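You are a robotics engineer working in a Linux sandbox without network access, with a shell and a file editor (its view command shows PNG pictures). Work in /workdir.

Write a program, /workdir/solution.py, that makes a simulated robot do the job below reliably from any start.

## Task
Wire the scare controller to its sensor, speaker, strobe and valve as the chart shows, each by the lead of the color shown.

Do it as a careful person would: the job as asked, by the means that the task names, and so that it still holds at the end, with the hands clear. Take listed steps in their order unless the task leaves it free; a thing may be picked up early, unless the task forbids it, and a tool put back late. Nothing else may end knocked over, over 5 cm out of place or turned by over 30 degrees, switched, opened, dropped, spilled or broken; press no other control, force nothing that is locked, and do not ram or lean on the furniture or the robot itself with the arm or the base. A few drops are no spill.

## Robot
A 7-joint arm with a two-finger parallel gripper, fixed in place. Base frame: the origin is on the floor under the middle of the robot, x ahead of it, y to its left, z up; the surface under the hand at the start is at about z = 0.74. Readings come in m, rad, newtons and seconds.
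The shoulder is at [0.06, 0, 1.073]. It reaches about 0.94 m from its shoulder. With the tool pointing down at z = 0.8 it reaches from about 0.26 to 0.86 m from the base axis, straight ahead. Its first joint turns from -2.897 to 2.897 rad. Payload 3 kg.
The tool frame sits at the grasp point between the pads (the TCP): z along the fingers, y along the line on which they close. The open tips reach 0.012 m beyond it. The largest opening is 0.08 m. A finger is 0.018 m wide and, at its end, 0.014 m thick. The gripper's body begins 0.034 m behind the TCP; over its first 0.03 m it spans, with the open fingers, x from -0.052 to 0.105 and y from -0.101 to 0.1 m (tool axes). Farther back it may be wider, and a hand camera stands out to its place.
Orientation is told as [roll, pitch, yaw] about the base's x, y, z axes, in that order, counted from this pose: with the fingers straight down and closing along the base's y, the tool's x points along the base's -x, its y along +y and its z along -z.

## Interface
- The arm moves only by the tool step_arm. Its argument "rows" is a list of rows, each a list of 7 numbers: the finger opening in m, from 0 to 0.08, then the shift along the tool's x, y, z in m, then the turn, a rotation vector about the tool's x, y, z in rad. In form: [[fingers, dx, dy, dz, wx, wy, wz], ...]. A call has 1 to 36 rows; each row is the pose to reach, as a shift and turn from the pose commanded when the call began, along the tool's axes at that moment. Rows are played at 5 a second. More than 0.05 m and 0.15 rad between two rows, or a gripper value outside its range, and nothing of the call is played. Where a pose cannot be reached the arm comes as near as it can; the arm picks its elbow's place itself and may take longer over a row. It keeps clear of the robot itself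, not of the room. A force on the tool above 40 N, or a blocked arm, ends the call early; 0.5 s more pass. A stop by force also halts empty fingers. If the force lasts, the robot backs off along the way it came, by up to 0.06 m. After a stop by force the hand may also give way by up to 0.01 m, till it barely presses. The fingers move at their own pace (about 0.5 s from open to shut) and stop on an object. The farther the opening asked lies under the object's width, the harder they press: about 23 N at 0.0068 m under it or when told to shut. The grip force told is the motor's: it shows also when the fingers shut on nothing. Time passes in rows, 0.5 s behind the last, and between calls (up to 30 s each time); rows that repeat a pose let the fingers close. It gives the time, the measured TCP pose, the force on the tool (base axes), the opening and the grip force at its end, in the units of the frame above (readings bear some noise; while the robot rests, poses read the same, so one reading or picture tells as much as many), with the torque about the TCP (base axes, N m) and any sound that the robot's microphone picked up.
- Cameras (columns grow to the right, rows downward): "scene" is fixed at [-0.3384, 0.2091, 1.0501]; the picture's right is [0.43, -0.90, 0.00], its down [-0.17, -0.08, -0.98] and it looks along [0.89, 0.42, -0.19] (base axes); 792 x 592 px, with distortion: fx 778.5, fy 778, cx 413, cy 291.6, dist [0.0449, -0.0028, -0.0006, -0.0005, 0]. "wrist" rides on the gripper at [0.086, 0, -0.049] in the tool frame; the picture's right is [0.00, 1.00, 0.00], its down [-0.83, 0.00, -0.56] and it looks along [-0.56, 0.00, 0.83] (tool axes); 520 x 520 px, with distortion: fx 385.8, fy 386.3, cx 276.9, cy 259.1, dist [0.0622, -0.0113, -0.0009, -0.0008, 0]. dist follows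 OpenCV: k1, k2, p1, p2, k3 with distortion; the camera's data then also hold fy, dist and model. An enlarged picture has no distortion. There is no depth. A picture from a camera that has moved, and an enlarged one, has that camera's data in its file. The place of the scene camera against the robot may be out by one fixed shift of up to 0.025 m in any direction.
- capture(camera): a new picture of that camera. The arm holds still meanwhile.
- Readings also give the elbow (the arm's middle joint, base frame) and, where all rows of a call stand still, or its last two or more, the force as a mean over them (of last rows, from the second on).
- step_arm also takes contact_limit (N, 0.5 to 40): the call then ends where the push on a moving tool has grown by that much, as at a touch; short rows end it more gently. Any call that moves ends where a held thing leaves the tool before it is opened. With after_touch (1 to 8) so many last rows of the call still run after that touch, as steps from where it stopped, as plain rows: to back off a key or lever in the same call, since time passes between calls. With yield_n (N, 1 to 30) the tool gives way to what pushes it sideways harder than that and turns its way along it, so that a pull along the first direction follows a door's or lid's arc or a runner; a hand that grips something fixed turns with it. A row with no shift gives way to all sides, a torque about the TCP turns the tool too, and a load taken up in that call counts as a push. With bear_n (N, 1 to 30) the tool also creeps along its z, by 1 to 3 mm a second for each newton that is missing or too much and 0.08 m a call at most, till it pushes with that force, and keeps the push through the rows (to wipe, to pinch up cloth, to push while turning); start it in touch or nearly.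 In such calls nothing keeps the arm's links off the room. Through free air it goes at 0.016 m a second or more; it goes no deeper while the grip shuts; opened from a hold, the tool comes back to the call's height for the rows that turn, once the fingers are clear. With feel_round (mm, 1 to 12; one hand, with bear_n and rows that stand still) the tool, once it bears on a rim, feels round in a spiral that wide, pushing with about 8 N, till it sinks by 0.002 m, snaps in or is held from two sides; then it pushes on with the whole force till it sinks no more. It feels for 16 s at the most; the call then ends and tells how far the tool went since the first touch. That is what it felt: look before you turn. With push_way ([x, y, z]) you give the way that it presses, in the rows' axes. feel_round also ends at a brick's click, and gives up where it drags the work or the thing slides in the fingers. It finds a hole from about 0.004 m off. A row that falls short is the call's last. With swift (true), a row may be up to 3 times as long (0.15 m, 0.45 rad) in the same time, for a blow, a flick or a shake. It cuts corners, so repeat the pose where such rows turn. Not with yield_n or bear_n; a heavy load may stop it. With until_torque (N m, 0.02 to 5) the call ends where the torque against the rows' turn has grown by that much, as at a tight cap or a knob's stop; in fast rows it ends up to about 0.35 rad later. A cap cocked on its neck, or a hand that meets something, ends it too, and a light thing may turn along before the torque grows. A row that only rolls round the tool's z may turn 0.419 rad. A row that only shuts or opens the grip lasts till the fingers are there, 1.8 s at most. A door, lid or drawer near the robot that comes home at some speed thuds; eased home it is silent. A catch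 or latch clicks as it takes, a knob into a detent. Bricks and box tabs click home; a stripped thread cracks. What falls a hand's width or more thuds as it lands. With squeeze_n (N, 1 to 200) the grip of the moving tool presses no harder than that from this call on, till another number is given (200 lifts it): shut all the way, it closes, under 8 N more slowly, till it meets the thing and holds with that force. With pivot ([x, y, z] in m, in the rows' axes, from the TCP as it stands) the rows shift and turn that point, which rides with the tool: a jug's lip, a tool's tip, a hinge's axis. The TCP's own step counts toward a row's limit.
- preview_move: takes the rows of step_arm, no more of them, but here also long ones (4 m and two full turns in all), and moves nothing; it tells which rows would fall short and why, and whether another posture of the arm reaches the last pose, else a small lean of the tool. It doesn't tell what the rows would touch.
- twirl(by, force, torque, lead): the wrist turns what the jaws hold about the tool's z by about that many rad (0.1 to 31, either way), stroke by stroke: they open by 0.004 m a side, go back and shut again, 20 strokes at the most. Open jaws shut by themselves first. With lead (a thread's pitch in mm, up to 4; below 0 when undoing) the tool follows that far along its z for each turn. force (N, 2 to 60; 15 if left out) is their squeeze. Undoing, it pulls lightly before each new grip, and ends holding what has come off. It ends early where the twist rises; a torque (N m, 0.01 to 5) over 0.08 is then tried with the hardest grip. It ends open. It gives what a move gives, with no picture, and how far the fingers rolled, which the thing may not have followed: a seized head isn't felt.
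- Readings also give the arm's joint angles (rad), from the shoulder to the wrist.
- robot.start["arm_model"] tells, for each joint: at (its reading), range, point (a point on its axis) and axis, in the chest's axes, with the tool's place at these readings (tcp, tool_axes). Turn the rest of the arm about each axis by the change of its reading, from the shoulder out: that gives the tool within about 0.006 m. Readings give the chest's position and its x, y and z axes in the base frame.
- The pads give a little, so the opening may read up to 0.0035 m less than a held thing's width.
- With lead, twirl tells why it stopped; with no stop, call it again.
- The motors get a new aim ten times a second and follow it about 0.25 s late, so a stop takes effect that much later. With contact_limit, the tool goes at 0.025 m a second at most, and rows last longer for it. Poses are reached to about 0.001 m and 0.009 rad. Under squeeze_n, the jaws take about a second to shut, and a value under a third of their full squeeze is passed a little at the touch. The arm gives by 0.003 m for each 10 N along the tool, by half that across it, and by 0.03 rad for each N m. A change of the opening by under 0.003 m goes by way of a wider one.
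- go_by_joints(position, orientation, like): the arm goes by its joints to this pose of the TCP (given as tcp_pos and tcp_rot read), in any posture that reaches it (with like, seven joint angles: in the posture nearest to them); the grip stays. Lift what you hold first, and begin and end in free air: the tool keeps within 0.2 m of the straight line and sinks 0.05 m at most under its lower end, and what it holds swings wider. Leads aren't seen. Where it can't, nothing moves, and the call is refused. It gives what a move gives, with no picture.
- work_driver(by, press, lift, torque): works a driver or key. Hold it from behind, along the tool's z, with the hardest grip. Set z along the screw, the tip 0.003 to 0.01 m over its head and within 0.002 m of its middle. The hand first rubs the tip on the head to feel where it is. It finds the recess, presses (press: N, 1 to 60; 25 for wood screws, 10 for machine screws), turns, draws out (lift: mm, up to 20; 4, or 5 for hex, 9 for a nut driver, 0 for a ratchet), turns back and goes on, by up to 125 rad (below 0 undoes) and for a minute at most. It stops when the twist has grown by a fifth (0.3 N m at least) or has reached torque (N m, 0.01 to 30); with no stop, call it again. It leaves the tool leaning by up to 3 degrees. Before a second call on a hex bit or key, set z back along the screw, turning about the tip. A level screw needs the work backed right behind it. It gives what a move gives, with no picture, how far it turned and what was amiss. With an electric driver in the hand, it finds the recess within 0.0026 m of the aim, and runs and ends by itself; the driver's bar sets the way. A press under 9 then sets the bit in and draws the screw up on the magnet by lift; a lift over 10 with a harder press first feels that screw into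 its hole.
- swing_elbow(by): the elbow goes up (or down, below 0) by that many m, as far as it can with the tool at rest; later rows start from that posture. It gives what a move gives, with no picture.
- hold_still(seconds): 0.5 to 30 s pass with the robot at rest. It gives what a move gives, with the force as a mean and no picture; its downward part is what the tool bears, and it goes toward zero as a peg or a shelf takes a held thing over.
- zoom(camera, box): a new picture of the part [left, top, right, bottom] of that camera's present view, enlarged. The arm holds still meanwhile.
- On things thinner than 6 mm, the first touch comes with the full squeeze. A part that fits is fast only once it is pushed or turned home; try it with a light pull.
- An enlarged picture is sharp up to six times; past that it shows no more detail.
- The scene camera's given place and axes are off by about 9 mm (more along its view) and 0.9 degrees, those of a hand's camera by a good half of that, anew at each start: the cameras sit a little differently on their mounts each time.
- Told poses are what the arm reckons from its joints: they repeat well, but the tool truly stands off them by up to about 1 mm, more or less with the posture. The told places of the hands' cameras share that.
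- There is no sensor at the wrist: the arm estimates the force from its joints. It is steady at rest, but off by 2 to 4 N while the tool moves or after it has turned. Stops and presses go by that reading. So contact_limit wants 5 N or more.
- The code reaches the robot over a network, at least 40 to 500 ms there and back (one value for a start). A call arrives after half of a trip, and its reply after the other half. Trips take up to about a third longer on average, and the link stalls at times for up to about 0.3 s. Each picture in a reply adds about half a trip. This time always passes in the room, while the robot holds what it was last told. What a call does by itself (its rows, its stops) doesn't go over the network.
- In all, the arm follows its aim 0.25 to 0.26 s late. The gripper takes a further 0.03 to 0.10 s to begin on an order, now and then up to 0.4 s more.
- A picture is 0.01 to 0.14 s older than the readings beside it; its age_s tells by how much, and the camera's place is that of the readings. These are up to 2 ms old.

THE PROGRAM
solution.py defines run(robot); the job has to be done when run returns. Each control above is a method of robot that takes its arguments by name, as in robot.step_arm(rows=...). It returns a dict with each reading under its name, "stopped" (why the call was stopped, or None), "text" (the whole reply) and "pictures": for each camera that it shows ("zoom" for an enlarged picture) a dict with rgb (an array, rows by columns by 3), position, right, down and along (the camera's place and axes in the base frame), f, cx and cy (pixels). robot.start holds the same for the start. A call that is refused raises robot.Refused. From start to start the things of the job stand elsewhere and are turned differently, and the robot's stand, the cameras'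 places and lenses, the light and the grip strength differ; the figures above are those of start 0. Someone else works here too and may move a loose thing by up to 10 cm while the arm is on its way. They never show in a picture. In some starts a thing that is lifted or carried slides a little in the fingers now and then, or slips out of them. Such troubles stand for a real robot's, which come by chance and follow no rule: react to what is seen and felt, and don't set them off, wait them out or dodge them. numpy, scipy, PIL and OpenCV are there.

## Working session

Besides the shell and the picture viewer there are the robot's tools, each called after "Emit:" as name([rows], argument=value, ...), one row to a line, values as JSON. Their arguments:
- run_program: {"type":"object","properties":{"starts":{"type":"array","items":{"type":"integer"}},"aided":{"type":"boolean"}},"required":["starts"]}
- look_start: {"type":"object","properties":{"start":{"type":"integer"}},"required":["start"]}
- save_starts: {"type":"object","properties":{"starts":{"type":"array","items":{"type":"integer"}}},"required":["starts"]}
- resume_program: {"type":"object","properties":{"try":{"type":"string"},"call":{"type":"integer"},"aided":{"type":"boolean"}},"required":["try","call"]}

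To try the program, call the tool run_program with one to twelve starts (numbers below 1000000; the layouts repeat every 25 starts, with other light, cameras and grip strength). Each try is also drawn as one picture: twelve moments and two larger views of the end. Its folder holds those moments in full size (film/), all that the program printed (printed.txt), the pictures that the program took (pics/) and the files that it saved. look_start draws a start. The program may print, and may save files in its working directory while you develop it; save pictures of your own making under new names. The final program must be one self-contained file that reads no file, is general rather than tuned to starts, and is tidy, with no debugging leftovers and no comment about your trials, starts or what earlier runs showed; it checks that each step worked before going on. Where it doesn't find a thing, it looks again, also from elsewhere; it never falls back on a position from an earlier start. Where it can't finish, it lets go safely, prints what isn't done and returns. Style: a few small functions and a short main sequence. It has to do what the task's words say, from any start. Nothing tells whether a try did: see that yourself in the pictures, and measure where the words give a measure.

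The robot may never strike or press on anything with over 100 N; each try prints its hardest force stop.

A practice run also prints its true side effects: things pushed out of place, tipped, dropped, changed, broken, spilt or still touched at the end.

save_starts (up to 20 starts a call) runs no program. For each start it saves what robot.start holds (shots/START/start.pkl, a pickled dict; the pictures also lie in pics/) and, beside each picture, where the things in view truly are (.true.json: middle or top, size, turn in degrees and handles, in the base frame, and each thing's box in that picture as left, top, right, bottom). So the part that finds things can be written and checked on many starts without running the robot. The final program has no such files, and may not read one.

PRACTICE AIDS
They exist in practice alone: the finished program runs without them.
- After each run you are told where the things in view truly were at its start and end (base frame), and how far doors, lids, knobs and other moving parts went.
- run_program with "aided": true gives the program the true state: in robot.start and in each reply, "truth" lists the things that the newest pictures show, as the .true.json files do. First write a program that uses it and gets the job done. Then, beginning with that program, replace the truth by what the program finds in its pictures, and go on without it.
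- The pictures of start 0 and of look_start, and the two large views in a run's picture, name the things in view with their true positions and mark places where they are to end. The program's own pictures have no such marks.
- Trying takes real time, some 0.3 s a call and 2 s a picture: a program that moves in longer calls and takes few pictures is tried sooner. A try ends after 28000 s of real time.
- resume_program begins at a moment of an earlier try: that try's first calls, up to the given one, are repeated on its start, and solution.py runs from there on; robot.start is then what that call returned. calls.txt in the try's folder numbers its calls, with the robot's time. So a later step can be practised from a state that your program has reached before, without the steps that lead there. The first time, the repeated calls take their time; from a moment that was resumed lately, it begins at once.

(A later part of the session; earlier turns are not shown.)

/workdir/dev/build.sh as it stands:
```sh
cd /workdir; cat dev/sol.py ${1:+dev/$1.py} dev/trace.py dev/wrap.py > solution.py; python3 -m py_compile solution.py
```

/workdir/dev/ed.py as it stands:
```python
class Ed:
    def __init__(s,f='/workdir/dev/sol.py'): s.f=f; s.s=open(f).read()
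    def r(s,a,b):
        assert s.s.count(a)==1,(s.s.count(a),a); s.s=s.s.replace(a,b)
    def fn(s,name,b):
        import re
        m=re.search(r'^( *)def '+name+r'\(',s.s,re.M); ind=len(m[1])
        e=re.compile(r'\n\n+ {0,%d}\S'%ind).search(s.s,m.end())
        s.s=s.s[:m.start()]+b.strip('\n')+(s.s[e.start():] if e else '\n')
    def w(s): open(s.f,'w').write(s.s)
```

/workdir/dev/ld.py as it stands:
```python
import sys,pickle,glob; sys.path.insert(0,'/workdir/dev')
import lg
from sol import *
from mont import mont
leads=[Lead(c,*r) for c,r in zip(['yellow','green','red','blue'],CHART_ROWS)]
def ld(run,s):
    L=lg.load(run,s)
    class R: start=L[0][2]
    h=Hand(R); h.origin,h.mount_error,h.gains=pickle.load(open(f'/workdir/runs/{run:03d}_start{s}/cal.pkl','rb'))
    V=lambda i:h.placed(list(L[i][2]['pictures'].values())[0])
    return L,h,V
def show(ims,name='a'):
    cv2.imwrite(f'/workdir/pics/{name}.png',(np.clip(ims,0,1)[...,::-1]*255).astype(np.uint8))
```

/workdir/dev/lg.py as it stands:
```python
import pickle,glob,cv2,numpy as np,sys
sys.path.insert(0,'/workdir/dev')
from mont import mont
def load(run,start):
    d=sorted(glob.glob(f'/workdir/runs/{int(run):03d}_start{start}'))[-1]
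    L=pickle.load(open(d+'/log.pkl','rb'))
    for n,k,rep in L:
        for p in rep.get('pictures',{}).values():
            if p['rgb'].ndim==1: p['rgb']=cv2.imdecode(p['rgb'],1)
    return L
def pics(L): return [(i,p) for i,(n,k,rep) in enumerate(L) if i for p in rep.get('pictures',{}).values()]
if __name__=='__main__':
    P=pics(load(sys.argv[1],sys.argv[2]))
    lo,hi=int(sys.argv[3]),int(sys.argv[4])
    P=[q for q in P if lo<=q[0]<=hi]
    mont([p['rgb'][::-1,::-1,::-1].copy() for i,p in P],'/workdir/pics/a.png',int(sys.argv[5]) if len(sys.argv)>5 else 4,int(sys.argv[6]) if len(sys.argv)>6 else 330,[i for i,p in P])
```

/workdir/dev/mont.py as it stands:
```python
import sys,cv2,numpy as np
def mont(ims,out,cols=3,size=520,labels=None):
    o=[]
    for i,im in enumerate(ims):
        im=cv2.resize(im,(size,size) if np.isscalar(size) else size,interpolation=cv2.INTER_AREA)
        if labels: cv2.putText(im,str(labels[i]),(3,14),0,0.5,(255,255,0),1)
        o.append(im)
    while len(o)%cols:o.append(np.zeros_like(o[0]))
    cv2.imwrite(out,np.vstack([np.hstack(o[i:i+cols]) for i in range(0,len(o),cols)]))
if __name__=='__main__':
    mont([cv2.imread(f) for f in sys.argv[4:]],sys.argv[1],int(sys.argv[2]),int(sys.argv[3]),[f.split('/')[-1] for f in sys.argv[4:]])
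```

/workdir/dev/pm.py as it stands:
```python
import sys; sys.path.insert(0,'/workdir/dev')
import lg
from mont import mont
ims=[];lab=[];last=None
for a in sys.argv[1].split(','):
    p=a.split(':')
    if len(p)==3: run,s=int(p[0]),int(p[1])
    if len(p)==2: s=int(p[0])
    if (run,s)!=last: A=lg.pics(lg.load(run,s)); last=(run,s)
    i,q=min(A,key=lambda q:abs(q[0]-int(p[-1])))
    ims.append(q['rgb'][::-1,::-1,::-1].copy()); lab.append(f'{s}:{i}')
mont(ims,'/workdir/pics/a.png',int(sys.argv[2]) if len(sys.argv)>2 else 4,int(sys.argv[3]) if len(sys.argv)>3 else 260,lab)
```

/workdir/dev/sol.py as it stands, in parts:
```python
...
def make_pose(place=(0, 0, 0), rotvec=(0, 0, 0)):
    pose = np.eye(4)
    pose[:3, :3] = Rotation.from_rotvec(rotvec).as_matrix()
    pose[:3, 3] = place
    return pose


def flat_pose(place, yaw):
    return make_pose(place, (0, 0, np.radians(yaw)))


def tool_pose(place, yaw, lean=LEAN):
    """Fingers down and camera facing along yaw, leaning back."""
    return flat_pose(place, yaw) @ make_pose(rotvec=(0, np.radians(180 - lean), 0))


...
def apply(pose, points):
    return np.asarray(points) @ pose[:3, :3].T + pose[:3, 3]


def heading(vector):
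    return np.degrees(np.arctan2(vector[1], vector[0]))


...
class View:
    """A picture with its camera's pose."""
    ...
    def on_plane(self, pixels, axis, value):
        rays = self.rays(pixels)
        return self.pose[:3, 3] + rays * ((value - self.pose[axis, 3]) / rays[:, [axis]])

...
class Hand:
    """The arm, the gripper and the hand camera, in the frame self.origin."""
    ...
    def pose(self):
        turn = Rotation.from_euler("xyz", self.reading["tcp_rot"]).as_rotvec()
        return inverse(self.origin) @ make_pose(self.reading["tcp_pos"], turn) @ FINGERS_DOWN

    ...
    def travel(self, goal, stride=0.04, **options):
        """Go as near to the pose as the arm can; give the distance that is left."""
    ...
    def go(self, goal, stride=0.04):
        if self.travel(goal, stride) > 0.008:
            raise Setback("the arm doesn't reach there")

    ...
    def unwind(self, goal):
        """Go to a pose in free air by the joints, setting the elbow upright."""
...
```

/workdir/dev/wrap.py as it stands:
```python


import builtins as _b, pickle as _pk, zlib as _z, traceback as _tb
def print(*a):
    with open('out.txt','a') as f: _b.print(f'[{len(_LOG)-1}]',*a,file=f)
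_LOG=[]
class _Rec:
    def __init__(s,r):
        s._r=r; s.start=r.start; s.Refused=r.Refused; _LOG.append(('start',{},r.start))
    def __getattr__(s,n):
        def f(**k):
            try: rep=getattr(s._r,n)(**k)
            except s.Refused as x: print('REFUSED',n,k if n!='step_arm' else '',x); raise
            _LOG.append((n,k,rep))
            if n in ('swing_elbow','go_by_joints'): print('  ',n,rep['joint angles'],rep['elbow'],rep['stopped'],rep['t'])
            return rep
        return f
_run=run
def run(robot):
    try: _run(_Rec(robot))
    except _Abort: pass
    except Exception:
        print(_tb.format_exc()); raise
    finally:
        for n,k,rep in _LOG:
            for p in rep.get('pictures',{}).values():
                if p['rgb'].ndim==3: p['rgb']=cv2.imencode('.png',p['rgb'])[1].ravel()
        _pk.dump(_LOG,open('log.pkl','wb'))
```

```bash
cd /workdir; cat runs/035_start132/out.txt; cd dev; python3 pm.py 35:132:2,4,6,8 4 340
```

```text
[1]    mv [-130.4  500.  1074.5] yaw 140  F [0.9, -3.8, 1.6] w 0.08  
[2] [0.157, -1.154, 1.292, 2.014, 1.073, 1.621, -1.23] [-0.229, 0.035, 1.2219] [-0.065  0.445  1.124]
[3]    mv [-130.1  500.4 1074.3] yaw -120  F [-0.9, -3.5, 1.4] w 0.08  
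[4] [0.15, -1.157, 1.292, 2.012, 1.08, 1.63, -2.985] [-0.2289, 0.036, 1.221] [-0.087  0.575  1.123]
[5]    mv [-130.7  460.9 1074.5] yaw -105  F [0.4, -2.7, 1.0] w 0.08  SHORT : row 6 (row 6: the arm would meet the robot's body; short by 0.005 m and 0.052 rad)[-0.038, -1.176, 1.307, 1.847, 1.054, 2.098, -3.302]
[6] [-0.038, -1.176, 1.307, 1.847, 1.054, 2.098, -3.302] [-0.22, 0.09, 1.2141] [-0.105  0.557  1.086]
[7]    mv [-130.5  461.  1074.6] yaw -105  F [0.3, -2.3, 1.5] w 0.08  SHORT : row 1 (row 1: the arm would meet the robot's body; short by 0.013 m and 0.105 rad)[-0.038, -1.175, 1.307, 1.847, 1.054, 2.098, -3.3]
[8] [-0.038, -1.175, 1.307, 1.847, 1.054, 2.098, -3.3] [-0.2202, 0.0899, 1.215] [-0.105  0.556  1.086]
```

View /workdir/pics/a.png

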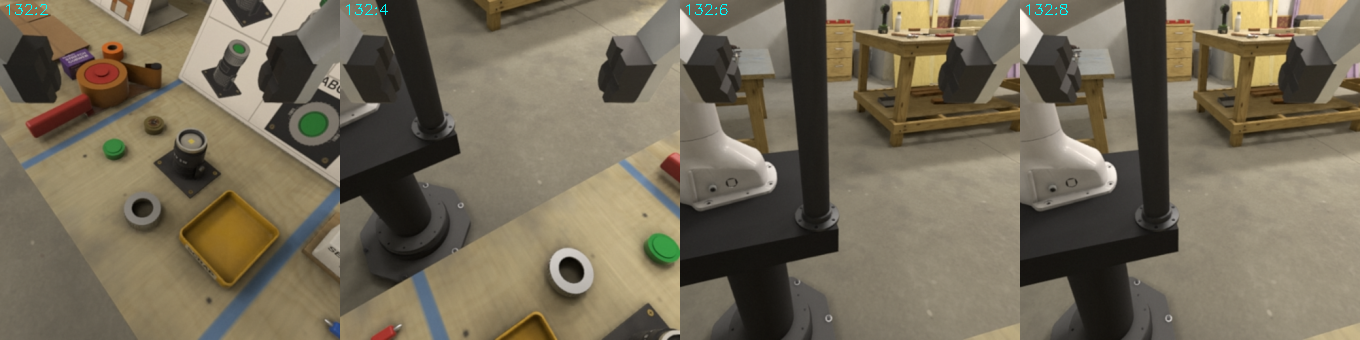

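```bash
cd /workdir; cat > dev/ex.py <<'E'


def run(robot):
    hand = Hand(robot)
    def st(): print('    J',hand.reading['joint angles'],hand.reading['elbow'])
    def gbj(p, yaw, like):
        try:
            hand.reading = robot.go_by_joints(position=list(p), orientation=[0, 0, yaw], like=like); return True
        except robot.Refused: return False
    P=(-0.1304, 0.3631, 1.0744)
    hand.travel(tool_pose(P,0,0)); st()
    for by in (0.05,-0.02,-0.02,-0.03,-0.05,-0.05,0.3):
        hand.reading = robot.swing_elbow(by=by)
    gbj(P,0.0,[1.002, -0.73, 0.922, 2.461, 0.595, 1.239, 1.56])
    hand.reading = robot.swing_elbow(by=0.1)
    hand.travel(tool_pose((0.25,0.47,1.124),90,0)); st()
    gbj((-0.1848, 0.4489, 1.118),0.0,[0.309, -1.197, 1.169, 2.014, 1.054, 1.744, 1.311])
E
sh dev/build.sh ex; cd dev; python3 - <<'E'
from ld import *
import pickle
from sol import *
L=pickle.load(open('../runs/034_start0/log.pkl','rb'))
def V(i):
    p=dict(L[i][2]['pictures']['wrist']); p['rgb']=cv2.imdecode(p['rgb'],1); return View(p)
for i,pts in ((19,[(128,38),(80,30),(178,48),(128,8),(128,60),(127,200)]),(21,[(133,45),(80,40),(186,50),(135,200)])):
    v=V(i); print(np.round(v.on_plane([((440-x)*520/440,(440-y)*520/440) for x,y in pts],0,-0.172),3))
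E
```

```text
[[-0.172  0.165  1.566]
 [-0.172  0.047  1.609]
 [-0.172  0.276  1.523]
 [-0.172  0.165  1.628]
 [-0.172  0.165  1.522]
 [-0.172  0.165  1.238]]
[[-0.172  0.15   1.572]
 [-0.172 -0.006  1.631]
 [-0.172  0.276  1.524]
 [-0.172  0.161  1.263]]
```

Emit:
run_program(starts=[1004])

```text
start 1004: the program ran to its end; ended at 13 s after 12 calls; force stops 0; side effects: none; picture: runs/036_start1004/film.png
truly, at the start (base frame, m): yellow lead middle [0.286, 0.537, 0.743]; yellow plug middle [0.104, 0.543, 0.746], turned -161.0 degrees; yellow plug middle [0.469, 0.533, 0.746], turned 0.0 degrees; green lead middle [0.297, 0.665, 0.743]; green plug middle [0.114, 0.655, 0.746], turned 12.0 degrees; green plug middle [0.48, 0.676, 0.746], turned 21.0 degrees; red lead middle [0.408, 0.523, 0.744]; red plug middle [0.229, 0.549, 0.747], turned -9.0 degrees; red plug middle [0.588, 0.505, 0.746], turned -43.0 degrees; blue lead middle [0.212, 0.598, 0.743]; blue plug middle [0.032, 0.608, 0.746], turned 14.0 degrees; blue plug middle [0.393, 0.588, 0.746], turned 0.0 degrees; knurled bezel middle [-0.22, 0.545, 0.753], turned 90.0 degrees; scrap tray middle [-0.105, 0.62, 0.752], turned 0.0 degrees
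truly, at the end (base frame, m): yellow lead middle [0.286, 0.537, 0.743]; yellow plug middle [0.104, 0.543, 0.746], turned -161.0 degrees; yellow plug middle [0.469, 0.533, 0.746], turned 0.0 degrees; green lead middle [0.297, 0.665, 0.743]; green plug middle [0.114, 0.655, 0.746], turned 12.0 degrees; green plug middle [0.48, 0.676, 0.746], turned 21.0 degrees; red lead middle [0.408, 0.523, 0.744]; red plug middle [0.229, 0.549, 0.747], turned -9.0 degrees; red plug middle [0.588, 0.505, 0.746], turned -43.0 degrees; blue lead middle [0.212, 0.598, 0.743]; blue plug middle [0.032, 0.608, 0.746], turned 14.0 degrees; blue plug middle [0.393, 0.588, 0.746], turned 0.0 degrees
```

```bash
cd /workdir; cat runs/036_start1004/out.txt
```

```text
[1]    mv [-125.2  387.9 1075.4] yaw 0  F [0.6, 0.9, -0.9] w 0.0799  SHORT : row 3 (row 3: the arm would meet the robot's body; short by 0.025 m and 0.0 rad)[2.178, -0.363, -0.152, 2.438, -0.063, 1.061, 2.066]
[1]     J [2.178, -0.363, -0.152, 2.438, -0.063, 1.061, 2.066] [0.0908, -0.023, 1.3969]
[2]    swing_elbow [2.178, -0.363, -0.15, 2.438, -0.061, 1.063, 2.065] [0.0911, -0.0219, 1.397] None 3.6
[3]    swing_elbow [2.178, -0.363, -0.15, 2.438, -0.061, 1.063, 2.065] [0.0911, -0.0219, 1.397] None 4.5
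[4]    swing_elbow [2.178, -0.363, -0.15, 2.438, -0.061, 1.063, 2.065] [0.0911, -0.0219, 1.397] None 5.4
[5]    swing_elbow [2.178, -0.363, -0.15, 2.438, -0.061, 1.063, 2.065] [0.0911, -0.0219, 1.397] None 6.3
[6]    swing_elbow [2.178, -0.363, -0.15, 2.438, -0.061, 1.063, 2.065] [0.0911, -0.0219, 1.397] None 7.2
[7]    swing_elbow [2.178, -0.363, -0.15, 2.438, -0.061, 1.063, 2.065] [0.0911, -0.0219, 1.397] None 8.0
[8]    swing_elbow [2.178, -0.363, -0.15, 2.438, -0.061, 1.063, 2.065] [0.0911, -0.0219, 1.397] None 8.9
[8] REFUSED go_by_joints {'position': [-0.1304, 0.3631, 1.0744], 'orientation': [0, 0, 0.0], 'like': [1.002, -0.73, 0.922, 2.461, 0.595, 1.239, 1.56]} it found no way there; nothing moved
[9]    swing_elbow [2.178, -0.363, -0.15, 2.438, -0.061, 1.063, 2.065] [0.0911, -0.0219, 1.397] None 9.9
[10]    mv [ 250.3  469.6 1124.9] yaw 90  F [0.4, 1.2, 2.0] w 0.0799  
[10]     J [2.283, -0.311, -1.0, 2.1, -0.274, 1.227, -0.173] [0.1481, 0.0049, 1.3881]
[10] REFUSED go_by_joints {'position': [-0.1848, 0.4489, 1.118], 'orientation': [0, 0, 0.0], 'like': [0.309, -1.197, 1.169, 2.014, 1.054, 1.744, 1.311]} it found no way there; nothing moved
```

```bash
cd /workdir/dev; cat > fk.py <<'E'
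import pickle,glob,numpy as np
from sol import *
M=pickle.load(open('../shots/1000/start.pkl','rb'))['arm_model']
def frames(q):
    T=np.eye(4); out=[]
    for a,p,w,x in zip(M['at'],M['point'],M['axis'],q):
        T=T@make_pose(p,np.array(w)*(x-a))@make_pose(-np.array(p)); out.append(make_pose((0,0,1.073))@T)
    return out
def pts(q):
    F=frames(q); P=[apply(f,p) for f,p in zip(F,M['point'])]+[apply(F[-1],M['tcp'])]
    back=P[4]-0.384*F[4][:3,:3]@M['axis'][4]
    return np.array(P),back
E
python3 - <<'E'
from fk import *
import cv2
im=np.full((900,900,3),255,np.uint8)
def px(p): return (int(500+p[0]*1200),int(680-p[1]*1200))
def draw(q,c,w):
    P,b=pts(q); cv2.polylines(im,[np.array([px(p) for p in P[[0,3,4,6]]])],False,c,w,cv2.LINE_AA)
    return P,b
for f in glob.glob('../shots/*/start.pkl'):
    st=pickle.load(open(f,'rb'))
    if heading(st['tcp_pos'])>85: draw(st['joint angles'],(150,150,150),1)
for q,c in (([0.309,-1.197,1.169,2.014,1.054,1.744,1.311],(0,160,0)),([1.002,-0.73,0.922,2.461,0.595,1.239,1.56],(0,160,0)),
 ([0.384,-1.037,1.213,2.03,0.939,1.616,1.381],(0,0,255)),([-0.204,-1.566,0.974,2.133,1.216,2.065,-0.101],(0,0,255)),([0.391,-1.33,1.051,2.395,1.023,1.723,0.764],(255,0,0)),
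 ([-0.038,-1.176,1.307,1.847,1.054,2.098,-3.302],(255,0,0)),([0.157,-1.154,1.292,2.014,1.073,1.621,-1.23],(255,180,0)),([2.178,-0.363,-0.152,2.438,-0.063,1.061,2.066],(255,0,255)),([2.74,-0.208,-0.585,2.126,-0.12,1.192,0.202],(255,0,255))):
    P,b=draw(q,c,2); print(np.round(P[[3,4,6]],3).tolist(),np.round(b,3))
cv2.circle(im,px((-.172,.165)),30,(0,0,0),2)
for x in np.arange(-.4,.4,.1):
  for y in np.arange(-.1,.6,.1): cv2.drawMarker(im,px((x,y)),(0,0,0),cv2.MARKER_CROSS,6)
cv2.circle(im,px((0,0)),6,(0,0,0),1)
cv2.imwrite('../pics/a.png',im)
E
```

```text
[[-0.232, -0.014, 1.218], [-0.207, 0.364, 1.325], [-0.185, 0.449, 1.218]] [-0.303 -0.002  1.258]
[[-0.089, -0.111, 1.342], [-0.132, 0.275, 1.281], [-0.131, 0.363, 1.174]] [-0.135 -0.088  1.406]
[[-0.208, -0.025, 1.259], [-0.202, 0.362, 1.324], [-0.185, 0.449, 1.217]] [-0.273 -0.014  1.307]
[[-0.235, 0.131, 1.121], [-0.041, 0.402, 1.327], [0.026, 0.459, 1.22]] [-0.296  0.181  1.146]
[[-0.242, -0.047, 1.188], [-0.11, 0.309, 1.289], [-0.065, 0.385, 1.182]] [-0.306 -0.016  1.231]
[[-0.22, 0.09, 1.214], [-0.143, 0.466, 1.299], [-0.12, 0.499, 1.166]] [-0.29   0.115  1.25 ]
[[-0.229, 0.035, 1.222], [-0.163, 0.417, 1.281], [-0.131, 0.5, 1.175]] [-0.298  0.058  1.261]
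[[0.091, -0.022, 1.397], [-0.083, 0.31, 1.283], [-0.125, 0.388, 1.176]] [0.076 0.015 1.469]
[[0.076, 0.043, 1.396], [-0.147, 0.359, 1.331], [-0.2, 0.43, 1.224]] [0.066 0.073 1.472]
```

View /workdir/pics/a.png

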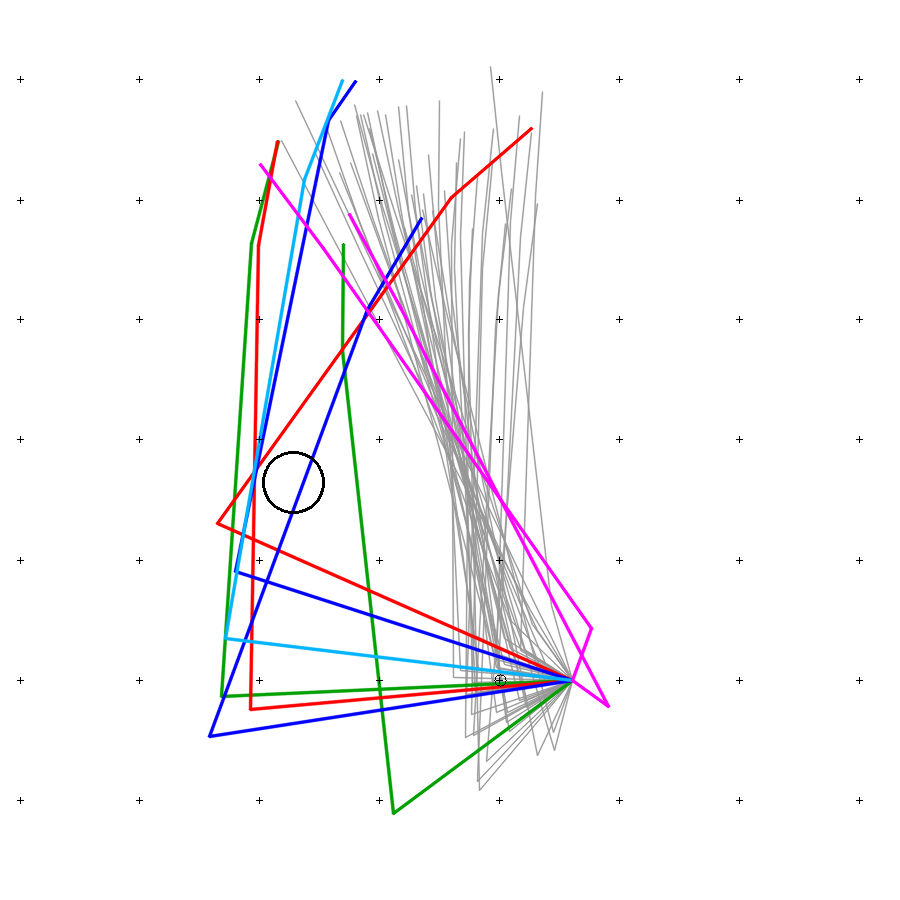

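```bash
cd /workdir/dev && python3 - <<'E'
from ed import *
e=Ed()
e.r('''
    def raise_elbow(self):
        """Keep the elbow off the robot's own body, which would block the arm."""
        with suppress(self.robot.Refused):
            self.reading = self.robot.swing_elbow(by=0.3)
''','')
e.r('''        hand.raise_elbow()
''','''        free_arm(hand)
''')
e.r('''

# ---------------------------------------------------------------- the boxes and the chart
''','''

def free_arm(hand):
    """Bring the arm before the robot's mast; if it is hooked behind it, back out and go over it."""
    def around(bearing, radius=0.53, height=0.08, lean=0):
        place = apply(flat_pose(hand.shoulder, bearing), (radius, 0, height))
        return tool_pose(place, bearing, lean)

    front = min(heading(hand.pose[:3, 3] - hand.shoulder), MAST_BEARING - 65)
    if hand.travel(around(front)) < 0.01:
        return
    for turn in (-15, 15, 45):
        hand.travel(around(MAST_BEARING + turn))
    for bearing in (MAST_BEARING + 45, front):
        hand.unwind(around(bearing, 0.16, 0.83, 135))
    hand.unwind(around(front))
    hand.go(around(front))


# ---------------------------------------------------------------- the boxes and the chart
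''')
e.r('''GENTLE, FIRM =''','''MAST_BEARING = 145  # degrees from straight ahead at which the robot's mast stands by the shoulder
GENTLE, FIRM =''')
e.w()
E
cd /workdir; sh dev/build.sh up
```

```text
(no output)
```

Emit:
run_program(starts=[130,132])

```text
start 130: the program ran to its end; ended at 67 s after 33 calls; force stops 0; side effects: none; picture: runs/037_start130/film.png
truly, at the start (base frame, m): yellow lead middle [0.264, 0.474, 0.743]; yellow plug middle [0.081, 0.48, 0.746], turned -25.0 degrees; yellow plug middle [0.447, 0.468, 0.746], turned 5.0 degrees; green lead middle [0.3, 0.623, 0.743]; green plug middle [0.117, 0.624, 0.746], turned 8.0 degrees; green plug middle [0.483, 0.623, 0.746], turned 18.0 degrees; red lead middle [0.196, 0.522, 0.743]; red plug middle [0.02, 0.56, 0.746], turned 55.0 degrees; red plug middle [0.374, 0.487, 0.746], turned -106.0 degrees; blue lead middle [0.31, 0.53, 0.743]; blue plug middle [0.13, 0.543, 0.746], turned 12.0 degrees; blue plug middle [0.49, 0.517, 0.746], turned 1.0 degrees; knurled bezel middle [-0.27, 0.495, 0.753], turned 90.0 degrees; scrap tray middle [-0.155, 0.57, 0.752], turned 0.0 degrees
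truly, at the end (base frame, m): yellow lead middle [0.264, 0.474, 0.743]; yellow plug middle [0.081, 0.48, 0.746], turned -25.0 degrees; yellow plug middle [0.447, 0.468, 0.746], turned 5.0 degrees; green lead middle [0.3, 0.623, 0.743]; green plug middle [0.117, 0.624, 0.746], turned 8.0 degrees; green plug middle [0.483, 0.623, 0.746], turned 18.0 degrees; red lead middle [0.196, 0.522, 0.743]; red plug middle [0.02, 0.56, 0.746], turned 55.0 degrees; red plug middle [0.374, 0.487, 0.746], turned -106.0 degrees; blue lead middle [0.31, 0.53, 0.743]; blue plug middle [0.13, 0.543, 0.746], turned 12.0 degrees; blue plug middle [0.49, 0.517, 0.746], turned 1.0 degrees

start 132: the program ran to its end; ended at 57 s after 33 calls; force stops 0; side effects: none; picture: runs/037_start132/film.png
truly, at the start (base frame, m): yellow lead middle [0.323, 0.546, 0.743]; yellow plug middle [0.14, 0.552, 0.746], turned -35.0 degrees; yellow plug middle [0.506, 0.541, 0.746], turned -15.0 degrees; green lead middle [0.316, 0.602, 0.744]; green plug middle [0.134, 0.593, 0.746], turned 7.0 degrees; green plug middle [0.494, 0.575, 0.746], turned 29.0 degrees; red lead middle [0.205, 0.489, 0.743]; red plug middle [0.025, 0.487, 0.746], turned -2.0 degrees; red plug middle [0.386, 0.492, 0.746], turned -19.0 degrees; blue lead middle [0.237, 0.607, 0.743]; blue plug middle [0.066, 0.635, 0.746], turned -21.0 degrees; blue plug middle [0.407, 0.554, 0.746], turned 37.0 degrees; knurled bezel middle [-0.22, 0.545, 0.753], turned 90.0 degrees; scrap tray middle [-0.105, 0.62, 0.752], turned 0.0 degrees
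truly, at the end (base frame, m): yellow lead middle [0.323, 0.546, 0.743]; yellow plug middle [0.14, 0.552, 0.746], turned -35.0 degrees; yellow plug middle [0.506, 0.541, 0.746], turned -15.0 degrees; green lead middle [0.316, 0.602, 0.744]; green plug middle [0.134, 0.593, 0.746], turned 7.0 degrees; green plug middle [0.494, 0.575, 0.746], turned 29.0 degrees; red lead middle [0.205, 0.489, 0.743]; red plug middle [0.025, 0.487, 0.746], turned -2.0 degrees; red plug middle [0.386, 0.492, 0.746], turned -19.0 degrees; blue lead middle [0.237, 0.607, 0.743]; blue plug middle [0.066, 0.635, 0.746], turned -21.0 degrees; blue plug middle [0.407, 0.554, 0.746], turned 37.0 degrees
```

```bash
cd /workdir; for s in 130 132; do echo == $s; head -14 runs/037_start$s/out.txt | cut -c1-330; tail -3 runs/037_start$s/out.txt; done
```

```text
== 130
[1]    mv [ -16.3  485.1 1135.1] yaw 40  F [-2.7, 0.2, 0.1] w 0.0801  SHORT : row 6 (row 6: the arm would meet the robot's body; short by 0.035 m and 0.14 rad)[-0.141, -1.45, 1.018, 2.023, 1.192, 1.997, 0.161]
[2]    mv [-280.6  406.4 1154.2] yaw 130  F [-2.9, 1.1, 1.3] w 0.0801  
[3]    mv [-438.   181.1 1153.6] yaw 160  F [-3.7, 2.5, 1.0] w 0.0801  
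[4]    mv [-460.9  -91.4 1154.1] yaw -170  F [-5.2, 1.6, 0.1] w 0.0801  
[5]    go_by_joints [-2.854, -0.702, -0.082, 1.482, -0.41, 0.002, 0.333] [0.1941, 0.0471, 1.3671] None 23.0
[6]    go_by_joints [1.934, -0.719, -0.192, 1.368, -1.225, 0.195, 0.846] [0.127, -0.1321, 1.3641] None 31.8
[7]    go_by_joints [1.421, -0.101, -0.023, 1.976, -0.003, 1.265, 0.003] [0.0692, 0.0488, 1.396] None 34.4
[8]    mv [ 152.1  522.4 1153.1] yaw 80  F [-3.1, 1.3, 0.5] w 0.0801  
[9]    mv [ 219.4  468.6 1124.4] yaw 90  F [-3.2, 2.5, 0.4] w 0.0801  
[11]    mv [ 206.   426.1 1123.6] yaw 87  F [-1.5, 1.7, 0.8] w 0.0801  
[13]    mv [  -0.3 -235.2  274.3] yaw 90  F [-4.3, 2.2, 0.1] w 0.0801  
[15]    mv [  0.3 -65.5 240.9] yaw 90  F [-2.4, 1.3, 0.1] w 0.0801  
[17]    mv [137.5 -64.3 197.1] yaw 120  F [-3.4, 1.9, 0.8] w 0.0801  
[19]    mv [ 89.9 -37.6 119.9] yaw 90  F [-2.9, 2.2, 0.5] w 0.0801  
[31]    go_by_joints [0.977, -0.297, 0.237, 1.969, -0.028, 1.705, -0.375] [0.0351, -0.0019, 1.3991] None 65.8
[33] SCENE t=66 y(230,-171,0) y(-133,-160,180) g(-97,-15,180) g(266,-17,0) r(159,-153,-10) r(-197,-78,160) b(276,-122,0) b(-86,-97,180) {}
[33] FOUND 8
== 132
[1]    mv [ -73.5  395.2 1089.9] yaw 16  F [-1.6, -0.7, -1.5] w 0.08  SHORT : row 3 (row 3: the arm would meet the robot's body; short by 0.033 m and 0.14 rad)[0.349, -1.339, 1.056, 2.339, 1.035, 1.759, 0.759]
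[2]    mv [-280.2  405.4 1153.4] yaw 130  F [-0.7, -3.5, 1.1] w 0.08  
[3]    mv [-439.1  181.4 1153. ] yaw 160  F [-1.2, -4.6, 2.1] w 0.08  
[4]    mv [-460.5  -92.3 1153.3] yaw -170  F [-1.1, -4.0, 0.9] w 0.08  
[5]    go_by_joints [-2.848, -0.703, -0.079, 1.482, -0.389, 0.005, 0.307] [0.1939, 0.0469, 1.367] None 18.8
[6]    go_by_joints [1.95, -0.723, -0.19, 1.367, -1.232, 0.208, 0.84] [0.1289, -0.1319, 1.3638] None 27.3
[7]    go_by_joints [1.408, -0.101, -0.012, 1.974, -0.002, 1.267, -0.002] [0.0688, 0.0499, 1.396] None 29.7
[8]    mv [ 152.2  522.  1153.1] yaw 80  F [-0.8, -2.4, 1.3] w 0.08  
[9]    mv [ 258.4  494.3 1123.9] yaw 91  F [0.2, -2.1, 0.5] w 0.08  
[11]    mv [ 255.3  465.1 1124.5] yaw 88  F [-0.5, -3.1, 1.6] w 0.08  
[13]    mv [-1.000e-01 -2.358e+02  2.735e+02] yaw 90  F [-1.0, -1.8, 1.3] w 0.08  
[15]    mv [  0.5 -65.6 241.8] yaw 90  F [-0.8, -3.3, 0.8] w 0.08  
[17]    mv [136.3 -64.3 197. ] yaw 120  F [0.3, -2.9, 0.6] w 0.08  
[19]    mv [ 90.4 -38.3 119.8] yaw 90  F [-2.0, -2.2, 1.9] w 0.08  
[31]    go_by_joints [1.028, -0.086, 0.159, 1.752, -0.082, 1.716, -0.384] [0.077, 0.0529, 1.3949] None 56.5
[33] SCENE t=56 y(241,-149,0) y(-123,-138,180) g(-130,-97,180) g(228,-114,-20) r(-242,-203,180) r(122,-199,0) b(-199,-56,-170) b(143,-135,0) {}
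[33] FOUND 8
```

```bash
cd /workdir/dev && python3 - <<'E'
from ed import *
e=Ed()
e.fn('free_arm','''
def free_arm(hand):
    """Bring the arm before the robot's mast; if it is hooked behind it, back out and go over it."""
    def around(bearing, radius=0.53, height=0.08, lean=0):
        place = apply(flat_pose(hand.shoulder, bearing), (radius, 0, height))
        return tool_pose(place, bearing, lean)

    front, back = MAST_BEARING - 65, MAST_BEARING + 45
    if heading(hand.pose[:3, 3] - hand.shoulder) < front or hand.travel(around(front)) < 0.01:
        return
    for bearing in (back - 60, back - 30, back):
        hand.travel(around(bearing))
    for bearing in (back, front):
        hand.unwind(around(bearing, radius=0.16, height=0.83, lean=135))
    hand.unwind(around(front))
    hand.go(around(front))
''')
e.w()
E
cp sol.py sol_v9.py; cd /workdir; sh dev/build.sh
```

```text
(no output)
```

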